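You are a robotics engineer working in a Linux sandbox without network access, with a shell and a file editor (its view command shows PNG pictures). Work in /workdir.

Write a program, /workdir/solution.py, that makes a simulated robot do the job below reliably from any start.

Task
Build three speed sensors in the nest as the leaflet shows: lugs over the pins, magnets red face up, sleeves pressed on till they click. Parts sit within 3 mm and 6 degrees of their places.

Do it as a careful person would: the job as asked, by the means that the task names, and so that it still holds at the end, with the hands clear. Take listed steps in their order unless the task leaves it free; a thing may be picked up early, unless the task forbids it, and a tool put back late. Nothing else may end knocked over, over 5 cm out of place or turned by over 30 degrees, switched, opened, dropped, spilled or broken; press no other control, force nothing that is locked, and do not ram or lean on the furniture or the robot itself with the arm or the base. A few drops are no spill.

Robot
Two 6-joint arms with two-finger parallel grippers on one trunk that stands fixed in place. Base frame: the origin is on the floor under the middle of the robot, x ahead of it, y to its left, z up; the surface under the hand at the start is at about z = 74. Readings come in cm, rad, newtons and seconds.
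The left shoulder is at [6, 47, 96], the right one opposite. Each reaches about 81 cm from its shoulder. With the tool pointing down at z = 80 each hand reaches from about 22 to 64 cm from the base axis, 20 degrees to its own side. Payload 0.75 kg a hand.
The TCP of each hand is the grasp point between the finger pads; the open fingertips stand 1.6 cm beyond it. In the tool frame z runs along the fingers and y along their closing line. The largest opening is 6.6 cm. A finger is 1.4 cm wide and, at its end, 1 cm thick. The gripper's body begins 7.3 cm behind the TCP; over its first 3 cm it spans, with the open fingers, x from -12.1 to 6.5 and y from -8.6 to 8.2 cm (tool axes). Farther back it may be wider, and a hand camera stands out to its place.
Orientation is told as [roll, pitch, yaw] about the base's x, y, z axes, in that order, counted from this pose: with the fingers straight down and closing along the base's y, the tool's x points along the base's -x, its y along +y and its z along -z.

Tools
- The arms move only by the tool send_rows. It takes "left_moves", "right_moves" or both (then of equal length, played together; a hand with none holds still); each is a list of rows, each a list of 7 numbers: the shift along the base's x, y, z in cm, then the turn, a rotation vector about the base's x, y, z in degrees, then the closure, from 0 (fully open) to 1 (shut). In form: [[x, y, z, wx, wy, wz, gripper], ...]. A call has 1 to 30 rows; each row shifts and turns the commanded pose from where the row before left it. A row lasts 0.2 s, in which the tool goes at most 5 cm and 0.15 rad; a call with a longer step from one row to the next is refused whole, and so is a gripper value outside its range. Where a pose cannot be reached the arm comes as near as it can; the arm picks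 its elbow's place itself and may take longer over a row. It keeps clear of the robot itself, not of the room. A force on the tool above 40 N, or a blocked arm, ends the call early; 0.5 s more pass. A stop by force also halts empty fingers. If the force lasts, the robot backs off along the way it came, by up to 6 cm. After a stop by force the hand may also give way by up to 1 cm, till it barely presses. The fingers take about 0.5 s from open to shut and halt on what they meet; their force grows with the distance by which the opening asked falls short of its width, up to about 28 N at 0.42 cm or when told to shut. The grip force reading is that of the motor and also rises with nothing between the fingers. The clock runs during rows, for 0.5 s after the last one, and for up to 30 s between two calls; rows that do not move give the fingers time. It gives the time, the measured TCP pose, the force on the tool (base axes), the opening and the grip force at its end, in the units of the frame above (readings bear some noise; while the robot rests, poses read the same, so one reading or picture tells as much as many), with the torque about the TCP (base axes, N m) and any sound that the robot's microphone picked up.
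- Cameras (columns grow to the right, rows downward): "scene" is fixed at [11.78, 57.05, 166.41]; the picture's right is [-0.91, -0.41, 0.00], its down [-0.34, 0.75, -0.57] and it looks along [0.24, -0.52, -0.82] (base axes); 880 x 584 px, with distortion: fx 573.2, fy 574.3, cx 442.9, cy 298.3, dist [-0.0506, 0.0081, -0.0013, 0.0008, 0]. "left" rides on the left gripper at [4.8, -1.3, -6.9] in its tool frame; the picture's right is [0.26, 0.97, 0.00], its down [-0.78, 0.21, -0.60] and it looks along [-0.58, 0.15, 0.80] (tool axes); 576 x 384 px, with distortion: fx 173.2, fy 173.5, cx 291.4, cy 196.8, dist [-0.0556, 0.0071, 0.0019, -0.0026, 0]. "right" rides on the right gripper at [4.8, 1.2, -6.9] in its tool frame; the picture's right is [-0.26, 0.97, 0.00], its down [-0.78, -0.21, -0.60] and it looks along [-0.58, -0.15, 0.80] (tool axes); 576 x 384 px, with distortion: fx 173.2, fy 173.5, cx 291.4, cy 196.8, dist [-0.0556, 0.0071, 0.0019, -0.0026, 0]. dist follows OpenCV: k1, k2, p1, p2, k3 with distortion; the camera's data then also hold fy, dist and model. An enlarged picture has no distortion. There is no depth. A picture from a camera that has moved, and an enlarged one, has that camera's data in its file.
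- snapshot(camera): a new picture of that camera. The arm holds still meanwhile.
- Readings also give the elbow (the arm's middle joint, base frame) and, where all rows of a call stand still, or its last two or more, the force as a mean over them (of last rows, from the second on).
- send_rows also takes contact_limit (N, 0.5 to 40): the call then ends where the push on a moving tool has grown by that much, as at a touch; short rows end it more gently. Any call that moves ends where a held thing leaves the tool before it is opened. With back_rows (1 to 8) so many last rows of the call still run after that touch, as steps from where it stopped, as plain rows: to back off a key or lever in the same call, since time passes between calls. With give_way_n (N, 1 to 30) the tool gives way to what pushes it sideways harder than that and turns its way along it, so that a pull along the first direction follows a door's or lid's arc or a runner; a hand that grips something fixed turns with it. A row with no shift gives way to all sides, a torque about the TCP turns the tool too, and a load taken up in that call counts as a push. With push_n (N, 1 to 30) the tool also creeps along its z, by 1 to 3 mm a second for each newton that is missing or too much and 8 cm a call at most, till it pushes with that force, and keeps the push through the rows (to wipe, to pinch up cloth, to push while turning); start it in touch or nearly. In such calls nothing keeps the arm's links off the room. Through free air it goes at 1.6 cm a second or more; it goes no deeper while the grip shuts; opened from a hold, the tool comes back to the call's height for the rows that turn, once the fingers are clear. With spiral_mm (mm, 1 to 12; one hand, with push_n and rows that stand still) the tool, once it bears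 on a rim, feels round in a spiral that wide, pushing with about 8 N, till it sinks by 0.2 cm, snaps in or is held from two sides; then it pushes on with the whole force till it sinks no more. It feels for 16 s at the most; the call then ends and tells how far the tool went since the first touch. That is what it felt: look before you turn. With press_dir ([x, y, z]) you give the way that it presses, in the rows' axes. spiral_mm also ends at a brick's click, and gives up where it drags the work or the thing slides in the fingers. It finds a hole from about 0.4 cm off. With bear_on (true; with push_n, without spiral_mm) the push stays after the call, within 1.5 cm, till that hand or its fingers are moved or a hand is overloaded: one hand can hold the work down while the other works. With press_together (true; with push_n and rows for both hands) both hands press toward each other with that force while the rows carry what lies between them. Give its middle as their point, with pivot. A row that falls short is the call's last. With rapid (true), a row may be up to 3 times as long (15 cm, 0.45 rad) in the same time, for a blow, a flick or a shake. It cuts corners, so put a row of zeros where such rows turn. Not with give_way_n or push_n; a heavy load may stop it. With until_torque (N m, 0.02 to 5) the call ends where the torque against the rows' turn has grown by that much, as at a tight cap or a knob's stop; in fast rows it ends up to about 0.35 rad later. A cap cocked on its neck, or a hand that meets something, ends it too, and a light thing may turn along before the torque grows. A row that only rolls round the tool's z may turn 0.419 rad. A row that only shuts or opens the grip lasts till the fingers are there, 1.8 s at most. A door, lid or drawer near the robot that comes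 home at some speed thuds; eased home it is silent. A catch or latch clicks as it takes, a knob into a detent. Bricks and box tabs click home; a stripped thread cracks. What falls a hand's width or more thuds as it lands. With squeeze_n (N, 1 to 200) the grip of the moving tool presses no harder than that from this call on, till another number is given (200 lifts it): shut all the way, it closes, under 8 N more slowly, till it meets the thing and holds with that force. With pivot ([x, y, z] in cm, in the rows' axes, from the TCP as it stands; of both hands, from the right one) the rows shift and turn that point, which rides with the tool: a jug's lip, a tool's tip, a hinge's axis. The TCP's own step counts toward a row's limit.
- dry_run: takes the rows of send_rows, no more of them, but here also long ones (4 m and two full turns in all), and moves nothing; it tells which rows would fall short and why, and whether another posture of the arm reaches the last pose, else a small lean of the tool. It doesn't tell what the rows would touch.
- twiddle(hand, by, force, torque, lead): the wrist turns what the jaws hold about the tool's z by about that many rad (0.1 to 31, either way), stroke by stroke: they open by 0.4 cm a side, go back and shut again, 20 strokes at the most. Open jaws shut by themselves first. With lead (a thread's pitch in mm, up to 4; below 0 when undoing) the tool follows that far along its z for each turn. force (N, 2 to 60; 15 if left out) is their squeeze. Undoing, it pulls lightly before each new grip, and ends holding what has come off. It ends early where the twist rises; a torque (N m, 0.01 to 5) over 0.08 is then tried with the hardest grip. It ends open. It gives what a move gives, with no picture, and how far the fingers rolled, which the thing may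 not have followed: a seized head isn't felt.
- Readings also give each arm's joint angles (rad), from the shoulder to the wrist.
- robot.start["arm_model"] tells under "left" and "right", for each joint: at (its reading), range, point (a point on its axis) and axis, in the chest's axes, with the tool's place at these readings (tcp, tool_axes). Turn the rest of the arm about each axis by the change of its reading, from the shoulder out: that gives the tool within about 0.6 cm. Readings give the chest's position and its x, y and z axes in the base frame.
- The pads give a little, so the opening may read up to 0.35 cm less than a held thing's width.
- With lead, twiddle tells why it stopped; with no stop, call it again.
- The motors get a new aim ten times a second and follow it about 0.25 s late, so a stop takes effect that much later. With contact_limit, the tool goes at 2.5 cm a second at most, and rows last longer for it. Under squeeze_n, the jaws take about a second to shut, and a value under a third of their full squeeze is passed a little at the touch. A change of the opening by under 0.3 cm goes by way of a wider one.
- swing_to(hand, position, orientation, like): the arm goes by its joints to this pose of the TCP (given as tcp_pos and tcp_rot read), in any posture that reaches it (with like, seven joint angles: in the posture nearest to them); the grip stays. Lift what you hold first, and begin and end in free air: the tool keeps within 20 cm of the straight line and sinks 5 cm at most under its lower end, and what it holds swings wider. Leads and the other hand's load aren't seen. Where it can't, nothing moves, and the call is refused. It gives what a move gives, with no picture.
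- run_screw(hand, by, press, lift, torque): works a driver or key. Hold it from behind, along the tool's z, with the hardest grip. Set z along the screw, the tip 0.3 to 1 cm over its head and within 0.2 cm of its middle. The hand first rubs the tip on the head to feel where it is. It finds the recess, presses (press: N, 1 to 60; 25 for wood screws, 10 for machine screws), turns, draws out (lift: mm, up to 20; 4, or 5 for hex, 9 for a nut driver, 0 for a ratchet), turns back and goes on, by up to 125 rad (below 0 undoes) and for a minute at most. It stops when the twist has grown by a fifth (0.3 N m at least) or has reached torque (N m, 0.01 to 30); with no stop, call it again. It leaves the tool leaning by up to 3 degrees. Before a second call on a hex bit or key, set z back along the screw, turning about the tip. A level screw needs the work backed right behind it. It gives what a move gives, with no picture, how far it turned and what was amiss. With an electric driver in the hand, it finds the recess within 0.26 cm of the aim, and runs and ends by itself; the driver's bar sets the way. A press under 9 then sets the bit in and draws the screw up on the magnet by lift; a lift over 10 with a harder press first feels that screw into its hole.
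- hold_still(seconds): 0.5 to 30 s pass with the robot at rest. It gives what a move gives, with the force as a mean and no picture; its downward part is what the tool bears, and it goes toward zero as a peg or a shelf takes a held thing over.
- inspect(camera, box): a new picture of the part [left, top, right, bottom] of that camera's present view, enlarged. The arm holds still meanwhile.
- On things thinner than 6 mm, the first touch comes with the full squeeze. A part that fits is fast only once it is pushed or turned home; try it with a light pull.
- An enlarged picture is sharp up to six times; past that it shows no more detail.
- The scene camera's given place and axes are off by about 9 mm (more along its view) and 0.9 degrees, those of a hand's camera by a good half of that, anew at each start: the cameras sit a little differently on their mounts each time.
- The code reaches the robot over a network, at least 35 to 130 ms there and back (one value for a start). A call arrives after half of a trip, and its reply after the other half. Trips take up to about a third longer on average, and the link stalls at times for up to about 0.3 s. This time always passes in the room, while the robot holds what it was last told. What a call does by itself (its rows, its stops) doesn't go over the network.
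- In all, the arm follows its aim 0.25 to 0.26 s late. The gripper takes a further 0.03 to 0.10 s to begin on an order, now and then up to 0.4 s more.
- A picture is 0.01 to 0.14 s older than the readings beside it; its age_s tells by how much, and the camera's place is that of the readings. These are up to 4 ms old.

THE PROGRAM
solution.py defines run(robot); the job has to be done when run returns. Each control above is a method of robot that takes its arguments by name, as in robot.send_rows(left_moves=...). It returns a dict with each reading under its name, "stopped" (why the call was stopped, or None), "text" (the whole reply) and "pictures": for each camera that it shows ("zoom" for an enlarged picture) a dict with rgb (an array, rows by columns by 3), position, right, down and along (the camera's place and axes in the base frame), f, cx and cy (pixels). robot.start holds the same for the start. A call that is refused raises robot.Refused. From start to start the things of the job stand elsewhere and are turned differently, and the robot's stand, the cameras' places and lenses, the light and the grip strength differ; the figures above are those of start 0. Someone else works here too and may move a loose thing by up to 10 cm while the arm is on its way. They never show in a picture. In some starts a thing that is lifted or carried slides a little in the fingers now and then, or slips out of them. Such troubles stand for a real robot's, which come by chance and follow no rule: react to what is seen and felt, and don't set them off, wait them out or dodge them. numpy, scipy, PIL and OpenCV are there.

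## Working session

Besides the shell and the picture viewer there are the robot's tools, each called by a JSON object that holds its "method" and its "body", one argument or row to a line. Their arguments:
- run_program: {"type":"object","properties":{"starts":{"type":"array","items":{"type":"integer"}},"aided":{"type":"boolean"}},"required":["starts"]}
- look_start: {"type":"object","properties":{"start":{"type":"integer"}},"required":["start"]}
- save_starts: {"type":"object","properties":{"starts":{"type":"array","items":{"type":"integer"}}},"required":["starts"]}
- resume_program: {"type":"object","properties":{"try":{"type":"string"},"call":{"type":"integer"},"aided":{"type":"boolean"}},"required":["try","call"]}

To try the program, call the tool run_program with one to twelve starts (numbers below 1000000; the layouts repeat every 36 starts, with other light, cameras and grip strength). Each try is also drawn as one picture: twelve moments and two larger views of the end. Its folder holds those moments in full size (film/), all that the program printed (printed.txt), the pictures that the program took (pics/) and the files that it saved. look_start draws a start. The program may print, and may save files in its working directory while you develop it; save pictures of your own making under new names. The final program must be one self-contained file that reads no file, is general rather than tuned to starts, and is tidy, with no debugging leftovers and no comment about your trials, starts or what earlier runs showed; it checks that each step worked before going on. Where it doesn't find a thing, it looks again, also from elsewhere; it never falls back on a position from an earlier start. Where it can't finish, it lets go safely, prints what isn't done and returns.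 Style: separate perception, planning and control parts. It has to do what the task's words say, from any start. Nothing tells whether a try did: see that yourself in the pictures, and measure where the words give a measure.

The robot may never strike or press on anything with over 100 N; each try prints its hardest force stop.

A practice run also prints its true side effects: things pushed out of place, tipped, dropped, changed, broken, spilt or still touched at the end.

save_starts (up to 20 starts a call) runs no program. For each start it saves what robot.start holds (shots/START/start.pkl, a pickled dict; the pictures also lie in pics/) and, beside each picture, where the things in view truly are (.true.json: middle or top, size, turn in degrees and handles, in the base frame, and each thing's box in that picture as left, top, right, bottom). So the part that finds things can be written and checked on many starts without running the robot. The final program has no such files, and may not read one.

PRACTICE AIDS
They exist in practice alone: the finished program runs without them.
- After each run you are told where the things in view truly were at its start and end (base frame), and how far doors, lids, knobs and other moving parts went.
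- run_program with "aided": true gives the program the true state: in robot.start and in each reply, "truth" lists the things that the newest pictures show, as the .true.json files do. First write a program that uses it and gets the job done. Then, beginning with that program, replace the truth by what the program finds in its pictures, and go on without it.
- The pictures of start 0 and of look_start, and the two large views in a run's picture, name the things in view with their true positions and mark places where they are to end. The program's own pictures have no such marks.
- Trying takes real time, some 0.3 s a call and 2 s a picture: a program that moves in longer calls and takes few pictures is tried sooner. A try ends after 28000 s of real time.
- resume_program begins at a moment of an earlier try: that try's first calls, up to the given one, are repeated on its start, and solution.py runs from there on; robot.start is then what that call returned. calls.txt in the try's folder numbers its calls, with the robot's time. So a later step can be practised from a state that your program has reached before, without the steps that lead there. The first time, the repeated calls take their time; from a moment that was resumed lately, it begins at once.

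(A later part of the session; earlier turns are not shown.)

```bash
cd /workdir && cat src/g_planning.py dev/hooks.py
```

```text
# ======================================================================================
# PLANNING: room to move, viewpoints, routes and grasps
# ======================================================================================

SAFE_HEIGHT = TABLE + 7.6       # above every part, also one that has not been seen


class Terrain:
    """The height of everything on the bench, widened by several margins."""
    CELL, CORNER, SHAPE = 0.2, np.array([-10.0, -80.0]), (560, 800)
    MARGINS = (0.0, 0.2, 0.6, 1.0, 1.6, 3.0)
    TIGHT = ((1, 0.08), (2, 0.3), (3, 0.8))     # for tips, fingers and body: margin's index, room below
    EASY = ((2, 0.08), (3, 0.5), (4, 1.8))
    WIDE = ((4, 1.0), (4, 1.0), (5, 2.0))

    def __init__(self, things):
        x = self.CORNER[0] + self.CELL * np.arange(self.SHAPE[0], dtype=np.float32)[:, None]
        heights = (np.full(self.SHAPE, TABLE) + 11 * (x < 14)).astype(np.float32)       # with the robot's stand
        for shoulder in SHOULDERS.values():
            cv2.circle(heights, [int(k) for k in self.cells(shoulder)[::-1]], round(9 / self.CELL), 102, -1)
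        for thing in things:
            points = apply(thing.T, thing.solid.surface)
            np.maximum.at(heights, self.cells(points), points[:, 2].astype(np.float32))
        self.layers = [heights]
        if not any(thing.solid is LEAFLET for thing in things):     # keep off wherever it may stand
            heights = np.maximum(heights, TABLE + np.clip(2 * (x - 54), 0, 27)).astype(np.float32)
        for step in np.diff(self.MARGINS):
            heights = cv2.dilate(heights, disc(round(step / self.CELL)))
            self.layers.append(heights)

    def cells(self, points):
        return tuple(np.clip(((points[..., k] - self.CORNER[k]) / self.CELL + 0.5).astype(np.int32),
                             0, self.SHAPE[k] - 1) for k in (0, 1))

    def height(self, points, margin=0):
        return self.layers[margin][self.cells(points)]

    def room(self, tools, opening, needs, floor=TABLE, load=None):
        """By how much the hand, and a load of points, could sink at each of the tool poses."""
        groups = list(zip(hand_points(round(opening, 1)), needs))
        room = np.full(len(tools), np.inf)
        for points, (margin, below) in groups + ([] if load is None else [(load, needs[0])]):
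            places = apply(tools, points)
            room = np.minimum(room, (places[..., 2] - np.maximum(self.height(places, margin), floor)).min(1) - below)
        return room

    def floors(self, place):
        """The heights on which a part near a place may stand, lowest first."""
        near = self.height(place + np.c_[(*grid(*[np.arange(-2, 2.1, 0.4)] * 2, [0.0]),)])
        levels, counts = np.unique(near.round(1), return_counts=True)
        return [float(level) for level in levels[counts >= min(8, counts.max())]]

    def gap(self, thing):
        """How far a part seems to float above what it stands on."""
        points = apply(thing.T, thing.solid.surface)
        return np.percentile(points[:, 2] - self.height(points), 0.3)

    def settled(self, thing):
        """A part's pose, with the small error in its height taken out."""
        return shifted(thing.T, -np.clip(self.gap(thing), -0.3, 0.3) * UP)


def viewpoints(arm, terrain, point, distances):
    """Tool poses from which an arm's camera has a free view of a point: poses, joints, sight lines, costs."""
    turn, lean, aside, distance = grid(np.arange(-100, 101, 20) * DEG, np.arange(-20, 51, 10) * DEG,
                                       (-0.45, 0, 0.45), distances)
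    R = tool_axes(heading(point - arm.shoulder) + turn, lean)
    rays = (R @ unit(np.c_[np.full(len(R), -0.16), aside, np.ones(len(R))])[..., None])[..., 0]
    tools = pose(R, point - rays * distance[:, None] - R @ arm.mount[:3, 3])
    q = inverse(arm.shoulder, tools)
    way = point - rays[:, None] * np.arange(5.0, 20)[:, None]
    good = (joint_room(q) > 0.03) & (rays[:, 2] < -0.6) & (terrain.height(way) < way[..., 2] - 2).all(1)
    good[good] = terrain.room(tools[good], FULL_OPENING, terrain.WIDE, SAFE_HEIGHT) > 0
    costs = 0.4 * np.abs(aside) + 2 * (distance / distances[0] - 1) + 0.2 * np.abs(q - arm.q).max(1)
    return tools[good], q[good], rays[good], costs[good]


def best_viewpoint(arm, terrain, point, distance, slant, others=()):
    """A viewpoint about `slant` off the vertical that differs from other views, and its cost."""
    tools, _, rays, costs = viewpoints(arm, terrain, point, distance * np.array([1, 1.15, 1.35, 1.6]))
    if not len(tools):
        return None, np.inf
    costs = costs + 1.5 * np.abs(np.arccos(-rays[:, 2]) - slant)
    for view in others:
        costs += 4 * np.maximum(0.7 - np.arccos(np.clip(rays @ unit(point - view.eye), -1, 1)), 0)
    return tools[costs.argmin()], costs.min()


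def novel_viewpoint(arm, terrain, point, earlier):
    """The viewpoint whose joint angles differ most from the earlier ones."""
    tools, q, rays, _ = viewpoints(arm, terrain, point, (23, 27, 32))
    gaps = np.linalg.norm((q[:, None] - np.array(earlier)) * [2, 2, 2, 1, 1.5, 0.6], axis=2).min(1)
    return tools[(gaps - 10 * (rays[:, 2] > -0.76)).argmax()]


def joint_line(corners):
    """Joint angles all along straight lines from corner to corner."""
    legs = [np.linspace(a, b, int(np.abs(b - a).max() / 0.025) + 2)[1:] for a, b in zip(corners, corners[1:])]
    return np.vstack([corners[0], *legs])


def route(arm, terrain, goal, load=None):
    """Joint angles along the way to a tool pose, higher and closer to the robot where need be."""
    ends, best = (arm.tool, goal), (-np.inf, None)
    for rise, draw in ((0, 0), (2, 0), (4, 0), (4, 5), (8, 3), (8, 10), (14, 8), (14, 16), (22, 14)):
        vias = []
        for T in ends:
            outward = unit((T[:3, 3] - arm.shoulder) * [1, 1, 0])
            spare = np.clip((T[:3, 3] - arm.shoulder) @ outward - 36, 0, draw)
            vias.append(shifted(T, rise * UP - spare * outward))
        corners = inverse(arm.shoulder, np.array([ends[0], *vias, ends[1]]))
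        corners[1:3] = np.clip(corners[1:3], JOINT_LOW, JOINT_HIGH) if rise else corners[[0, 3]]
        path = joint_line(corners)
        room = terrain.room(forward(arm.shoulder, path), arm.width, terrain.WIDE, SAFE_HEIGHT - 0.8, load)
        shortfall = room.min() - min(room[0], room[-1], 0)
        if shortfall > -0.15:
            return path
        best = max(best, (shortfall, path), key=lambda pair: pair[0])
    return best[1]


def hover_over(tool, opening, load=None):
    """A tool pose raised till the hand and its load are clear of all parts."""
    points = np.vstack([*hand_points(round(opening, 1)), *([] if load is None else [load])])
    return shifted(tool, max(SAFE_HEIGHT + 1.2 - apply(tool, points)[:, 2].min(), 0) * UP)


def peek(arm, terrain, tool, point, load=None):
    """A tool pose moved level till the camera sees a point past the fingers."""
    ahead = unit(-tool[:3, 0] * [1, 1, 0])
    for _ in range(8):
        sight = apply(inv(tool), point) - arm.mount[:3, 3]
        further = shifted(tool, ahead)
        if np.arctan2(-sight[0], sight[2]) < 17 * DEG or joint_room(inverse(arm.shoulder, further)) < 0 \
                or terrain.room(further[None], arm.width, terrain.EASY, load=load)[0] < 0:
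            break
        tool = further
    return tool


def work_costs(arm, terrain, tools, opening):
    """How awkward each tool pose is for fine work; infinite where it is out of reach or obstructed."""
    costs = np.full(len(tools), np.inf)
    rows = np.flatnonzero((tools[:, 2, 2] < -0.45) & (np.abs(tools[:, 2, 1]) < 0.6))
    q = inverse(arm.shoulder, tools[rows])
    rows, q = rows[joint_room(q) > 0], q[joint_room(q) > 0]
    good = joint_room(inverse(arm.shoulder, shifted(tools[rows], 7 * UP))) > -0.05
    good[good] = terrain.room(tools[rows[good]], opening, terrain.TIGHT) > 0
    rows, q = rows[good], q[good]
    cramped = terrain.room(tools[rows], opening, terrain.EASY) < 0
    costs[rows] = 1.5 * cramped + 2.5 * ramp(q[:, 2], 0.95, 0.5) + ramp(q[:, 4], 0.5, 0.22) \
        + 2 * np.arccos(np.clip(-tools[rows, 2, 2], -1, 1)) ** 2 + 4 * np.abs(tools[rows, 2, 1]) \
        + 0.1 * np.abs(q[:, 5]) + 0.1 * np.abs(q[:, 3]) + 0.5 * np.maximum(tools[rows, 2, 0], 0)
    return costs


def best_press(arms, terrain, point, opening):
    """The arm and the tool pose that best bring the fingertips down on a point."""
    turn, lean = grid(np.arange(24) * 15 * DEG, np.arange(0, 41, 5) * DEG)
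    R, corner = tool_axes(turn, lean), FINGERTIP + 0.5 * np.minimum(lean / 0.1, 1)[:, None] * EX
    tools = pose(R, point - (R @ corner[..., None])[..., 0])
    costs = np.array([work_costs(arm, terrain, tools, opening) + 2 * lean for arm in arms])
    side, best = np.unravel_index(costs.argmin(), costs.shape)
    return arms[side], tools[best]


SPINS = pose(spin(2, np.arange(24) * 15 * DEG))
GRIP_ROOM = 1.2     # the fingers open this much wider than what they are to hold


@functools.cache
def grasps(kind):
    """Tool poses in a part's frame (spins x sorts), and for each sort the diameter held and a cost.

    All spins of a sort are equally good for a round part; for others each spin is a sort of its own.
    """
    pitch, hold = grid(np.arange(-180, 180, 7.5) * DEG, np.arange(len(kind.holds)))
    height, diameter, cost = np.array(kind.holds)[hold].T
    R = tool_axes(0 * pitch, pitch)
    pad = FINGERTIP + np.c_[0.26 * np.sin(2 * pitch), 0 * pitch, -0.35 * np.sin(pitch) ** 4]
    on_axis = (height - 0.1 * np.cos(pitch) ** 3)[:, None] * UP
    tools = SPINS[:, None] @ pose(R, on_axis - (R @ pad[..., None])[..., 0])
    if kind.round:
        return tools, diameter, cost
    tools, diameter, cost = tools.reshape(-1, 4, 4), np.tile(diameter, len(SPINS)), np.tile(cost, len(SPINS))
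    free = [kind.solid.distance(apply(T, np.vstack(hand_points(round(d + 0.3, 1))[:2]))).min() > 0.1
            for T, d in zip(tools, diameter)]
    return tools[None, free], diameter[free], cost[free]


def squared(kind, T, across):
    """The pose of a round part, turned about its own axis so that its y is nearest to `across`."""
    if not kind.round:
        return T
    return T @ pose(spin(2, heading(across @ T[:3, :3]) - np.pi / 2))


def grasp_costs(arm, terrain, kind, T):
    """The cost of each grasp (spins x sorts) on a part at pose T."""
    tools, diameters, _ = grasps(kind)
    costs = np.empty(tools.shape[:2])
    for diameter in set(diameters):
        sorts = diameters == diameter
        costs[:, sorts] = work_costs(arm, terrain, (T @ tools[:, sorts]).reshape(-1, 4, 4),
                                     diameter + GRIP_ROOM).reshape(len(tools), -1)
    return costs


def flipped(kind, T):
    return T @ pose(spin(0, np.pi), 2 * kind.solid.middle[2] * UP)


def seats(kind, station):
    seat = station @ pose(None, kind.seat * UP)
    return [seat, flipped(kind, seat)] if kind.reversible else [seat]


def rests(part, spots):
    """Poses in which a part can be put down on the way, each with a cost."""
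    kind, turns = part.kind, SPINS[::2, :3, :3]
    if kind.round:
        ways = [(np.eye(3), 0), (spin(0, np.pi), 0.5), *((R @ spin(1, np.pi / 2), 2) for R in turns)]
    else:
        ways = [(R, 0) for R in turns]
        lies_flat = apply(part.T, kind.solid.creases[:, :3])[:, 2].min() < TABLE + 0.4 and part.T[2, 2] < 0.8
        ways += [(R @ part.T[:3, :3], 2) for R in turns if lies_flat]
    return [(kind.solid.resting(R, spot, TABLE), 4 + cost + risk) for spot, cost in spots for R, risk in ways]


@dataclass
class Grasp:
    cost: float
    arm: object
    tool: np.ndarray        # in the part's frame
    diameter: float


class Journey:
    """The cheapest ways for a part into its seat, by way of rests on the table if they are given.

    stops: the poses that it may be taken to; onward: for each, the cost from there to the seat.
    """

    def __init__(self, arms, terrain, kind, station, stopovers=()):
        self.arms, self.terrain, self.kind = arms, terrain, kind
        ends = seats(kind, station)
        self.stops, self.ends = np.array(ends + [T for T, _ in stopovers]), len(ends)
        extra = np.array([0.0] * len(ends) + [cost for _, cost in stopovers])
        tables = np.array([[grasp_costs(arm, terrain, kind, T).min(0) for T in self.stops] for arm in arms])
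        self.onward = np.where(extra > 0, np.inf, 0)
        for _ in range(3):
            self.in_hand = (tables + self.onward[:, None]).min(1) + grasps(kind)[2]
            self.onward = np.where(extra > 0, extra + (tables + self.in_hand[:, None]).min((0, 2)), 0)

    def best_grasp(self, terrain, T, near=None):
        """The best grasp on a part at T, or the best one that is much like the grasp `near`."""
        tools, diameters, _ = grasps(self.kind)
        square = squared(self.kind, T, np.cross(UP, T[:3, 2]) + 1e-6 * EY)
        tools, options = inv(T) @ square @ tools, []
        for arm, in_hand in zip(self.arms, self.in_hand):
            if near is None or near.arm is arm:
                costs = grasp_costs(arm, terrain, self.kind, square) + in_hand
                if near is not None:
                    costs += np.linalg.norm((tools - near.tool)[..., :3, :3], axis=(2, 3))
                best = np.unravel_index(costs.argmin(), costs.shape)
                options.append(Grasp(costs[best], arm, tools[best], diameters[best[1]]))
        return min(options, key=lambda grasp: grasp.cost)

    def best_stop(self, arm, held, opening, to_seat=True):
        """Where to take a part that sits at `held` in the tool's frame: its pose there, and whether
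        that is its seat; None if there is no such place."""
        grasp = inv(squared(self.kind, held, EY))
        turns = SPINS if self.kind.round else SPINS[:1]
        tools = (self.stops[:, None] @ turns @ grasp).reshape(-1, 4, 4)
        costs = work_costs(arm, self.terrain, tools, opening) + np.repeat(self.onward, len(turns))
        costs[:0 if to_seat else self.ends * len(turns)] = np.inf
        best = costs.argmin()
        return (tools[best] @ held, best // len(turns) < self.ends) if np.isfinite(costs[best]) else None


# ---------------- development hooks ----------------
import pickle,sys,time,traceback,os
np.set_printoptions(precision=2,suppress=True,linewidth=200)
class Dev:
    calls=0;clock=0;pics=0;views=[];fits=[];steps=[];log=None;truth=None;job=None
def say(*a):
    print(f'[{Dev.calls} {Dev.clock:.0f}s]',*a,file=Dev.log,flush=True)
class Spy:
    def __init__(s,robot): s.r=robot;s.start=robot.start;s.Refused=robot.Refused
    def __getattr__(s,name):
        def call(**kw):
            r=getattr(s.r,name)(**kw);Dev.calls+=1;Dev.clock=r.get('clock',Dev.clock);Dev.pics+=len(r['pictures'])
            if r.get('truth'): Dev.truth=r['truth']
            if name!='inspect':
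                Dev.steps.append((Dev.calls,kw,{k:v for k,v in r.items() if k not in('pictures','text','truth')}))
                extra=[l for l in r['text'].split('\n') if any(w in l.lower() for w in('sound','click','thud','hear','short'))]
                if r['stopped'] or extra: say('   !!',r['stopped'],extra)
            return r
        return call
def short(T,solid=None):
    p=T[:3,3] if solid is None else apply(T,solid.middle)
    return f'{p} tilt {angle(T[:3,2],UP)/DEG:.1f} yaw {heading(T[:3,0])/DEG:.0f}'
def hook(owner,name,after=None,before=None):
    f=owner[name] if isinstance(owner,dict) else getattr(owner,name)
    def g(*a,**k):
        if before: before(*a,**k)
        r=f(*a,**k)
        if after: after(r,*a,**k)
        return r
    if isinstance(owner,dict): owner[name]=g
    else: setattr(owner,name,g)
def _view(v,arm,point,half):
    v.n=Dev.pics;Dev.views.append(dict(n=v.n,call=Dev.calls,side=arm.side,T=v.T,f=v.f,c=v.centre,fingers=v.fingers,target=point,gains=arm.gains,mount=arm.mount,width=arm.width,by=sys._getframe(2).f_code.co_name))
def _name(solid): return next((k.name for k in KINDS if k.solid.creases is solid.creases),'nest' if solid is NEST else 'other')
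def _fit(tag,views,solid,fit,T0=None):
    Dev.fits.append(dict(tag=tag,views=[v.n for v in views],solid=_name(solid),bodies=solid.bodies,T=fit.T,T0=T0,edges=fit.edges,colour=fit.colour,count=fit.count,call=Dev.calls))
    d='' if T0 is None else f'moved {apply(fit.T,solid.middle)-apply(T0,solid.middle)} {difference(fit.T,T0)[3:]/DEG}'
    say(f'  #{len(Dev.fits)-1} {tag} {_name(solid)} e{fit.edges:.2f} c{fit.colour:.2f} n{fit.count}',short(fit.T,solid) if T0 is None else d)
G=globals()
hook(Arm,'view',_view)
hook(G,'identify',lambda r,views,place,*a:_fit('identify',views,r[1].solid,r[0]) if r[1] else say('  identify nothing',place))
hook(G,'track',lambda r,views,thing,*a:_fit(sys._getframe(2).f_code.co_name,views,thing.solid,r,thing.T))
hook(G,'fit_held',lambda r,view,kind,tool,held:_fit('held',[view],kind.solid,r,tool@held))
hook(G,'fit_mount',lambda r,p,o,m:say('mount',None if r is None else difference(r,m)*[1,1,1,57,57,57]))
hook(G,'fit_nest',lambda r,v,g,rad:r is None and say('nest missed',v.n))
hook(G,'fit_leaflet',lambda r,v:say('leaflet',None if r is None else short(r)))
hook(Mosaic,'boards',lambda r,*a:say('boards',[short(b.T) for b in r]))
hook(Scout,'calibrate',lambda r,s:say('nest',short(s.bench.nest.T),[(a.calibration.offsets*1e3).round() for a in s.arms]))
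hook(Journey,'best_stop',lambda r,j,arm,held,o,**k:say('  stop',r and (short(r[0]),bool(r[1]))))
def _rt(a,v): o=direction(a.q[0]);return (10*np.array([v@o,v@np.cross(UP,o)])).round(1)
def _lower(r,a,g,clear=0,force=0,point=FINGERTIP):
    say(f'  {"lowered" if clear else "lined"}: left {r:.2f} rt {_rt(a,a.offset(g,point))} turn {(difference(a.tool,g)[3:]/DEG).round(1)} Fz {a.reply[a.side+"_wrist_force"][2]}',*Dev.trace);Dev.trace=[]
hook(Arm,'lower',_lower)
Dev.trace=[]
hook(Arm,'sink',None,lambda a,d,m,p:Dev.trace.append(_rt(a,m) if m.any() else f'z{apply(a.tool,p)[2]:.2f}'))
hook(Arm,'close',lambda r,a:say('  closed',a.width,a.reply[a.side+'_finger_force']))
hook(Arm,'bear',lambda r,a,F,**k:F>0 and say('  bear',round(F),apply(a.tool,FINGERTIP),a.reply[a.side+'_wrist_force']))
hook(G,'fit_top',lambda r,v,head,stack:_fit('top',[v],stack[-1].solid,r,head@pose(None,stack[-1].seat*UP)))
hook(Scout,'gauge',lambda r,s,i:say('  gauge',i,r and round(r[1],2)))
def _grasp(r,j,terrain,T,near=None):
    if sys._getframe(2).f_code.co_name=='pick':
        W=T@r.tool;say(f'  grasp {r.arm.side} cost {r.cost:.1f} d {r.diameter} lean {np.arcsin(-W[2,0])/DEG:.0f} az {heading(W[:3,1])/DEG-90:.0f} q {inverse(r.arm.shoulder,W)}')
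hook(Journey,'best_grasp',_grasp)
hook(Job,'move',None,lambda j,part,index,jo:say('MOVE',part.kind.name,short(part.T,part.solid),'to',index,'stops',len(jo.stops)))
def _state(job):
    kind=job.bench.next_kind()
    if job.unchecked or not kind: return
    robots=[a.robot for a in job.arms]
    for a in job.arms: a.robot=None
    pickle.dump(dict(arms=[{k:(v.__dict__ if k=='calibration' else v) for k,v in a.__dict__.items()} for a in job.arms],active=job.scout.active and job.scout.active.side,
        nest=job.bench.nest.T,leaflet=job.bench.leaflet and job.bench.leaflet.T,boards=[(BOARDS.index(b.solid),b.T) for b in job.bench.boards],loose=[(KINDS.index(t.kind),t.T) for t in job.bench.loose],
        built=[[KINDS.index(k) for k in b] for b in job.bench.built],table=job.bench.table,last=job.last_seen),open(f'state{Dev.calls}.pkl','wb'))
    for a,r in zip(job.arms,robots): a.robot=r
    say('STATE',kind.name)
hook(Job,'advance',None,_state)
def _setback(*a,**k):
    Dev.bad+=1
    if Dev.bad>Dev.limit: raise GiveUp('dev limit')
Dev.bad=0;Dev.limit=5
hook(Job,'attempt',lambda r,j,step,*a:r or step.__name__=='park' or _setback())
def restore(job,path):
    S=pickle.load(open(path,'rb'));b=job.bench
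    for a,d in zip(job.arms,S['arms']):
        a.calibration.__dict__.update(d['calibration']);a.__dict__.update({k:v for k,v in d.items() if k not in('robot','calibration')})
        if a.side==S['active']: job.scout.active=a
    b.nest=Thing(NEST,S['nest']);b.leaflet=None if S['leaflet'] is None else Thing(LEAFLET,S['leaflet']);b.boards=[Thing(BOARDS[i],T) for i,T in S['boards']]
    b.loose=[Thing(KINDS[i].solid,T,KINDS[i]) for i,T in S['loose']];b.built=[[KINDS[i] for i in k] for k in S['built']];b.table=S['table'];job.last_seen=S['last']
_print=print
def print(*a,**k):
    _print(*a,**k)
    if 'file' not in k: say('>>',*a)
_run=run
def run(robot):
    Dev.log=open('log.txt','w');t0=time.process_time()
    if RESUME:
        Dev.calls=RESUME[1];Job.prepare=lambda j:restore(j,f'/workdir/runs/{RESUME[0]}/state{RESUME[1]}.pkl')
        if 'left' not in robot.start['pictures']:
            st=pickle.load(open('/workdir/shots/0/start.pkl','rb'));robot.start.update({k:v for k,v in st.items() if k not in robot.start or k=='pictures'})
    try: _run(Spy(robot))
    except Exception: say(traceback.format_exc());_print(traceback.format_exc()[-600:])
    say('END cpu',round(time.process_time()-t0));pickle.dump((Dev.views,Dev.fits,Dev.steps),open('log.pkl','wb'))
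```

```bash
cd /workdir && cat src/e_vision.py src/c_solid.py
```

```text
# ======================================================================================
# PERCEPTION: pictures and the fitting of shapes to them
# ======================================================================================

def ramp(x, zero, one):
    return np.clip((x - zero) / (one - zero), 0, 1)


def colour_shares(rgb, bright):
    """How well pixels match each named colour, from 0 to 1; `bright` is the picture's level."""
    r, g, b = np.moveaxis(np.log(rgb + 8), -1, 0)
    warm, yellow, level = r - g, g - b, rgb.max(-1) / bright
    blue = ramp(b - r, 0.06, 0.2)
    plain = ramp(np.abs(warm) + np.abs(yellow), 0.6, 0.4)
    return {"red": ramp(warm, 0.4, 0.65) * ramp(yellow, 0.45, 0.3),
            "copper": ramp(warm, 0.3, 0.45) * ramp(yellow, 0.3, 0.45),
            "green": ramp(warm, -0.3, -0.5) * ramp(yellow, 0.1, 0.3),
            "brass": ramp(warm, 0.45, 0.35) * ramp(warm, -0.15, -0.05) * ramp(yellow, 0.25, 0.45),
            "dark": ramp(level, 0.62, 0.45) * ramp(b - r, 0.36, 0.22) * plain,
            "pale": ramp(level, 0.45, 0.6) * (1 - blue) * plain,
            "blue": blue * ramp(yellow, 0.05, -0.02)}


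def sample(image, u, cubic=False):
    """Values of an image at pixel places u (rows x columns x 2)."""
    return cv2.remap(image, u.astype(np.float32), None, cv2.INTER_CUBIC if cubic else cv2.INTER_LINEAR,
                     borderMode=cv2.BORDER_REPLICATE)


class View:
    """An enlarged picture, with the camera's pose T and the fingers that stand in its way."""

    def __init__(self, picture, T, fingers=(), target=None):
        self.image = cv2.GaussianBlur(np.asarray(picture["rgb"], np.float32), (0, 0), 0.7)
        self.bright = float(np.percentile(self.image[::8, ::8].max(-1), 70)) + 1
        self.f, self.centre = picture["f"], np.array([picture["cx"], picture["cy"]])
        self.size = np.array(self.image.shape[1::-1])
        self.T, self.fingers, self.target = T, fingers, target

    @property
    def eye(self):
        return self.T[:3, 3]

    def local(self, points):
        return (points - self.eye) @ self.T[:3, :3]

    def pixels(self, local):
        return self.f * local[..., :2] / np.maximum(local[..., 2:], 0.3) + self.centre

    def scale(self, point):
        """Pixels per cm at a point."""
        return self.f / max(self.local(point)[2], 1.0)

    def sees(self, local):
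        """Which points, in the camera's frame, lie in the picture and not behind a finger."""
        u = self.pixels(local)
        return (u > 3).all(-1) & (u < self.size - 4).all(-1) & (local[..., 2] > 1) \
            & ~behind_hulls(local, self.fingers)

    def find_edges(self, u, normal, reach):
        """Distance along the normals to the likeliest edge near each pixel, and its contrast."""
        steps = np.arange(-reach - 1.5, reach + 1.6, 0.5)
        across = u[:, None] + normal[:, None] * steps[:, None]
        along = normal[:, None, ::-1] * [1, -1]
        profile = sum(sample(self.image, across + k * along, True) for k in (-1, 0, 1)) / 3
        slope = np.linalg.norm(profile[:, 2:] - profile[:, :-2], axis=2)
        peak = (slope[:, 1:-1] >= slope[:, 2:]) & (slope[:, 1:-1] > slope[:, :-2])
        gain = 200 / (profile.mean((1, 2)) + 70)
        merit = peak * np.minimum(slope[:, 1:-1] * gain[:, None], 20)
        merit *= np.exp(-0.5 * (steps[2:-2] / (0.6 * reach)) ** 2)
        best, rows = merit.argmax(1), np.arange(len(u))
        a, b, c = (slope[rows, best + k] for k in range(3))
        place = steps[best + 2] + 0.25 * np.clip((a - c) / (a - 2 * b + c - 1e-6), -1, 1)
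        return place, b * gain * (merit.max(1) > 0)

    def match(self, solid, T, drift, reach):
        """Gaps between the solid's edges and the picture's: gap, weight, and the gap's derivatives."""
        edges = solid.edges(apply(inv(T), self.eye))
        points = apply(T, edges[:, :3])
        keep = self.sees(self.local(points))
        if keep.sum() < 4:
            return np.zeros(0), np.zeros(0), np.zeros((0, 6)), np.zeros((0, 2))
        points, tangents = points[keep], edges[keep, 3:] @ T[:3, :3].T
        local = self.local(points)
        u = self.pixels(local)
        normal = unit(self.pixels(self.local(points + 0.01 * tangents)) - u)[:, ::-1] * [-1, 1]
        gap, contrast = self.find_edges(u + drift, normal, reach)
        pull = np.c_[normal, -(normal * local[:, :2]).sum(1) / local[:, 2]] * self.f / local[:, 2:]
        pull = pull @ self.T[:3, :3].T
        lever = points - apply(T, solid.middle)
        return gap, ramp(contrast, 2, 10), np.c_[pull, np.cross(lever, pull)], normal

    def colours(self, solid, T):
        """For each colour of the solid, how well its marks in sight match."""
        found = {}
        for name, marks in solid.marks.items():
            local = self.local(apply(T, marks[solid.shows(marks, apply(inv(T), self.eye))]))
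            local = local[self.sees(local)]
            if len(local):
                found[name] = colour_shares(sample(self.image, self.pixels(local)[None])[0], self.bright)[name]
        return found


def behind_hulls(points, hulls):
    """Whether the way from the origin to each point crosses a convex hull (rows n, d: n.x <= d)."""
    hidden = np.zeros(points.shape[:-1], bool)
    for hull in hulls:
        rate = points @ hull[:, :3].T + 1e-9
        share = hull[:, 3] / rate
        hidden |= np.where(rate < 0, share, 0).max(-1) < np.where(rate > 0, share, 1).min(-1).clip(None, 1)
    return hidden


@dataclass
class Fit:
    """A pose of a solid, with the shares of its edges and of its colours that the pictures bear out."""
    T: np.ndarray
    edges: float = 0.0
    colour: float = 0.0
    count: int = 0

    @property
    def merit(self):
        return self.edges * (0.25 + 0.75 * self.colour)


def refine(views, solid, T, reaches, spread=(1.0, 0.2), slack=0.06):
    """Moves a solid till its edges lie on those of the pictures.

    reaches: how far to look for edges, in pixels, round by round; spread: how far (cm, rad) the
    first pose may be off; slack: how far (cm) the pictures may disagree among themselves.
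    """
    middle = pose(None, solid.middle)
    first, drifts = T @ middle, np.zeros((len(views), 2))
    slacks = [(slack if len(views) > 1 else 1e-4) * view.scale(first[:3, 3]) for view in views]
    stiffness = 1 / np.r_[np.repeat(spread, 6 // len(spread)), np.repeat(slacks, 2)] ** 2
    for reach in reaches:
        gaps, weights, rows = [np.zeros(0)], [np.zeros(0)], [np.zeros((0, len(stiffness)))]
        for i, view in enumerate(views):
            gap, weight, by_pose, by_drift = view.match(solid, T, drifts[i], reach)
            row = np.zeros((len(gap), len(stiffness)))
            row[:, :6], row[:, 6 + 2 * i:8 + 2 * i] = by_pose, by_drift
            gaps.append(gap), weights.append(weight), rows.append(row)
        gap, weight, J = np.concatenate(gaps), np.concatenate(weights), np.vstack(rows)
        if len(gap) < 8:
            return Fit(T)
        back, left = np.r_[difference(first, T @ middle), -drifts.ravel()], gap
        for share in (0.6, 0.4, 0.3, 0.3):
            trust = weight / (1 + (left / max(share * reach, 0.7)) ** 2) ** 2
            step = np.linalg.solve(J.T * trust @ J + np.diag(stiffness), J.T @ (trust * gap) + stiffness * back)
            left = gap - J @ step
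        T, drifts = nudged(T @ middle, step[:6]) @ inv(middle), drifts + step[6:].reshape(-1, 2)
    seen = [view.colours(solid, T) for view in views]
    groups = [np.concatenate([s[name] for s in seen if name in s]) for name in set().union(*seen)]
    colour = sum(g.sum() for g in groups) / sum(len(g) for g in groups) if groups else 1.0
    return Fit(T, float(np.mean((np.abs(left) < 1) & (weight > 0.15))), float(colour), len(gap))


class Sheet:
    """A picture laid flat on a plane: cell by cell the edges' directions and the colours.

    The cells cover `half` = (hx, hy) cm each way from the origin of `plane`, in its x and y.
    """
    FINE = 3

    def __init__(self, view, plane, half, cell):
        self.view, self.plane, self.cell = view, plane, cell
        self.middle = np.ceil(np.asarray(half) / cell).astype(int)
        axes = [(np.arange((2 * n + 1) * self.FINE) - (n * self.FINE + 1)) * cell / self.FINE
                for n in self.middle]
        to_camera = (inv(view.T) @ plane).astype(np.float32)
        local = axes[0].astype(np.float32)[:, None, None] * to_camera[:3, 0] \
            + axes[1].astype(np.float32)[None, :, None] * to_camera[:3, 1] + to_camera[:3, 3]
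        blur = 0.4 * view.scale(plane[:3, 3]) * cell / self.FINE
        image = cv2.GaussianBlur(view.image, (0, 0), blur) if blur > 0.6 else view.image
        flat = sample(image, view.pixels(local))
        self.points = apply(view.T, local[1::self.FINE, 1::self.FINE])
        valid = view.sees(local[1::self.FINE, 1::self.FINE]).astype(np.uint8)
        self.valid = cv2.erode(valid, np.ones((3, 3), np.uint8)).astype(np.float32)
        gx, gy = cv2.Sobel(flat, -1, 0, 1) / 8, cv2.Sobel(flat, -1, 1, 0) / 8
        xx, xy, yy = ((a * b).sum(-1) for a, b in ((gx, gx), (gx, gy), (gy, gy)))
        floor = ((flat.mean(-1) + 70) / 50) ** 2
        field = self.pooled(np.dstack([yy - xx, -2 * xy]) / (xx + yy + floor)[..., None])
        field = cv2.GaussianBlur(field * self.valid[..., None], (0, 0), 0.7)
        self.field = field[..., 0] + 1j * field[..., 1]
        self.rgb = self.pooled(flat)
        self.colours = {name: share * self.valid for name, share in colour_shares(self.rgb, view.bright).items()}

    def pooled(self, image):
        return cv2.resize(image, None, fx=1 / self.FINE, fy=1 / self.FINE, interpolation=cv2.INTER_AREA)

    def cells(self, points):
        """Where points fall on the sheet, seen from the camera, in cells from its middle."""
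        to_plane = inv(self.plane)
        eye, points = apply(to_plane, self.view.eye), apply(to_plane, points)
        depth = np.maximum((eye[2] - points[:, 2:]) / eye[2], 0.05)
        return (eye[:2] + (points[:, :2] - eye[:2]) / depth) / self.cell

    def slid(self, layer, cells, weights, reach):
        """The weighted sum of a layer over some cells, for every shift of up to `reach` cells."""
        cells = np.round(cells).astype(int)
        inside = (np.abs(cells) <= self.middle - reach).all(1)
        corners = cells[inside] + self.middle - reach
        windows = np.lib.stride_tricks.sliding_window_view(layer, (2 * reach + 1,) * 2)
        return np.tensordot(weights[inside].astype(layer.dtype), windows[corners[:, 0], corners[:, 1]], 1).real

    def support(self, solid, T, reach, every):
        """How well the sheet bears out the solid at T, for every shift along the plane."""
        eye = apply(inv(T), self.view.eye)
        edges = solid.edges(eye, every)
        cells = self.cells(apply(T, edges[:, :3]))
        run = (self.cells(apply(T, edges[:, :3] + 0.01 * edges[:, 3:])) - cells) @ [1, 1j]
        total = self.slid(self.field, cells, np.exp(-2j * np.angle(run)) / max(len(edges), 20), reach)
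        marks = {name: points[solid.shows(points, eye)] for name, points in solid.marks.items()}
        count = sum(len(points) for points in marks.values())
        for name, points in marks.items():
            weights = np.full(len(points), 0.3 / max(count, 1))
            total = total + self.slid(self.colours[name], self.cells(apply(T, points)), weights, reach)
        return total


def hunt(views, solid, poses, radius, cell, keep=4, spread=(1.0, 0.2), axes=np.eye(3), slack=0.06):
    """The best fit of a solid near any of the poses, each slid by up to `radius` along the x and
    y of `axes`; `cell` is the coarseness of that search."""
    centre = np.mean([apply(T, solid.middle) for T in poses], 0)
    reach = int(np.ceil(radius / cell))
    half = radius + 1.4 * solid.radius + 2 * cell
    sheets = [Sheet(view, pose(axes, centre), (half, half), cell) for view in views]
    found = []
    for T in poses:
        total = sum(sheet.support(solid, T, reach, 2) for sheet in sheets)
        best = np.array(np.unravel_index(total.argmax(), total.shape))
        found.append((total.max(), shifted(T, axes[:, :2] @ (best - reach) * cell)))
    found.sort(key=lambda item: -item[0])
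    wide = 2.2 * cell * np.mean([view.scale(centre) for view in views])
    reaches = [max(wide * share, 2.5) for share in (1, 0.7, 0.45, 0.25)] + [2]
    fits = [refine(views, solid, T, reaches, spread, slack) for _, T in found[:keep]]
    return max(fits, key=lambda fit: fit.merit)


# ======================================================================================
# SHAPES: how things look (edges, colours) and what room they take (bodies)
# ======================================================================================

def arc(radius, z, count, centre=(0, 0), start=0.0, end=2 * np.pi):
    """Edge points with their tangents (n x 6) on a level circle."""
    a = start + (np.arange(count) + 0.5) / count * (end - start)
    return np.c_[centre[0] + radius * np.cos(a), centre[1] + radius * np.sin(a), np.full(count, z),
                 -np.sin(a), np.cos(a), np.zeros(count)]


def line(a, b, count):
    a, b = np.asarray(a, float), np.asarray(b, float)
    share = (np.arange(count)[:, None] + 0.5) / count
    return np.c_[a + share * (b - a), np.tile(unit(b - a), (count, 1))]


def rectangle(hx, hy, corner, z, step, centre=(0, 0)):
    """The straight edges of a level rectangle with rounded corners."""
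    x, y = hx - corner, hy - corner
    nx, ny = (max(2, round(2 * half / step)) for half in (x, y))
    sides = [line([s * hx, -y, z], [s * hx, y, z], ny) for s in (1, -1)]
    sides += [line([-x, s * hy, z], [x, s * hy, z], nx) for s in (1, -1)]
    return np.vstack(sides) + [*centre, 0, 0, 0, 0]


def teardrop(radius, small, length, z):
    """The outline round a circle and a smaller one that lies `length` along -x."""
    a = np.pi - np.arccos((radius - small) / length)
    flanks = [line(radius * direction(s * a) + [0, 0, z], small * direction(s * a) + [-length, 0, z], 10)
              for s in (1, -1)]
    return np.vstack([arc(radius, z, 28, (0, 0), -a, a), arc(small, z, 10, (-length, 0), a, 2 * np.pi - a),
                      *flanks])


def tube(radius, low, high, bore=0.0, centre=(0, 0)):
    return (*centre, radius, radius, radius, low, high, bore or -1e3)


def block(hx, hy, low, high, corner=0.0, centre=(0, 0)):
    return (*centre, hx, hy, corner, low, high, -1e3)


class Solid:
    """A rigid thing in its own frame.

    creases: edges fixed on it; walls: (radius, low, high, x) of cylinders, whose outline moves
    with the eye; bodies: tubes and blocks; marks: points on it, by colour; skin: how deep an
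    edge may lie in the bodies and still show.
    """
    SIGHT_STEPS = np.cumsum(np.linspace(0.06, 0.5, 20))

    def __init__(self, creases, bodies, walls=(), marks=None, skin=0.03):
        self.creases, self.walls, self.skin = np.vstack(creases), walls, skin
        self.bodies = np.array(bodies, np.float32)
        self.marks = {name: np.vstack(points)[:, :3] for name, points in (marks or {}).items()}
        low = (self.bodies[:, [0, 1, 5]] - self.bodies[:, [2, 3, 5]] * [1, 1, 0]).min(0)
        high = (self.bodies[:, [0, 1, 6]] + self.bodies[:, [2, 3, 6]] * [1, 1, 0]).max(0)
        self.middle, self.half = (low + high) / 2, (high - low) / 2
        self.radius = float(np.linalg.norm(self.creases[:, :3] - self.middle, axis=1).max())

    def distance(self, points):
        """Signed distance of points from the surface."""
        cx, cy, hx, hy, corner, low, high, bore = self.bodies.T
        p = np.asarray(points, np.float32)[..., None]
        x, y, z = p[..., 0, :] - cx, p[..., 1, :] - cy, p[..., 2, :]
        a, b = np.abs(x) - (hx - corner), np.abs(y) - (hy - corner)
        side = np.sqrt(np.maximum(a, 0) ** 2 + np.maximum(b, 0) ** 2) + np.minimum(np.maximum(a, b), 0)
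        side, end = np.maximum(side - corner, bore - np.sqrt(x * x + y * y)), np.maximum(low - z, z - high)
        outside = np.sqrt(np.maximum(side, 0) ** 2 + np.maximum(end, 0) ** 2)
        return (outside + np.minimum(np.maximum(side, end), 0)).min(-1)

    def shows(self, points, eye):
        rays = points[:, None] + unit(eye - points)[:, None] * self.SIGHT_STEPS[:, None]
        return self.distance(rays).min(1) > -self.skin

    def all_edges(self, eye):
        edges = [self.creases]
        for radius, low, high, x in self.walls:
            sight = eye[:2] - [x, 0]
            spread = np.arccos(min(radius / (norm(sight) + 1e-9), 1))
            for side in (1, -1):
                foot = x * EX + radius * direction(heading(sight) + side * spread)
                edges.append(line(foot + low * UP, foot + high * UP, max(3, round(6 * (high - low)))))
        return np.vstack(edges)

    def edges(self, eye, every=1):
        """The edges that an eye sees."""
        edges = self.all_edges(eye)[::every]
        return edges[self.shows(edges[:, :3], eye)]

    def behind(self, other, height):
        """The same solid, partly hidden by another one that stands at `height` on its axis."""
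        both = copy.copy(self)
        both.bodies = np.vstack([self.bodies, other.bodies + np.float32([0, 0, 0, 0, 0, height, height, 0])])
        return both

    def surface(self):
        """Points all over a small solid, or all over the top of a large one."""
        step, grids = 0.12, []
        for cx, cy, hx, hy, _, low, high, _ in self.bodies:
            spans = [(cx - hx, cx + hx), (cy - hy, cy + hy), (low if self.radius < 6 else high, high)]
            axes = [np.linspace(a, b, int(np.ceil((b - a) / step)) + 1) for a, b in spans]
            grids.append(np.stack(np.meshgrid(*axes), -1).reshape(-1, 3))
        points = np.vstack(grids)
        return points[np.abs(self.distance(points) + step / 2) < step * 0.7]

    def resting(self, R, place, floor):
        """The pose with axes R whose middle is over `place` and whose lowest point is at `floor`."""
        T = pose(R, np.r_[place[:2], 0] - R @ self.middle)
        return shifted(T, (floor - apply(T, self.creases[:, :3])[:, 2].min()) * UP)
```

```bash
cd /workdir && ls runs | tail -12; for r in 018_0 018_5; do ls -d runs/$r*; done; ls runs/018*5* | head -40
```

```text
012_start0
013_start0
014_start0
015_start0
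016_start0
017_start0
018_start0
018_start12
018_start15
018_start2
018_start5
018_start6
runs/018_start15:
calls.txt
film
film.png
log.pkl
log.txt
pics
printed.txt
solution.py
state204.pkl
state255.pkl
state307.pkl
state344.pkl
state381.pkl
state417.pkl
state469.pkl
state500.pkl
state536.pkl
state599.pkl
state643.pkl
state692.pkl
state740.pkl
state787.pkl
state826.pkl
state850.pkl

runs/018_start5:
calls.txt
film
film.png
log.pkl
log.txt
pics
printed.txt
solution.py
state1020.pkl
state1076.pkl
state1122.pkl
state1171.pkl
state178.pklls: cannot access 'runs/018_0*': No such file or directory
ls: cannot access 'runs/018_5*': No such file or directory
```

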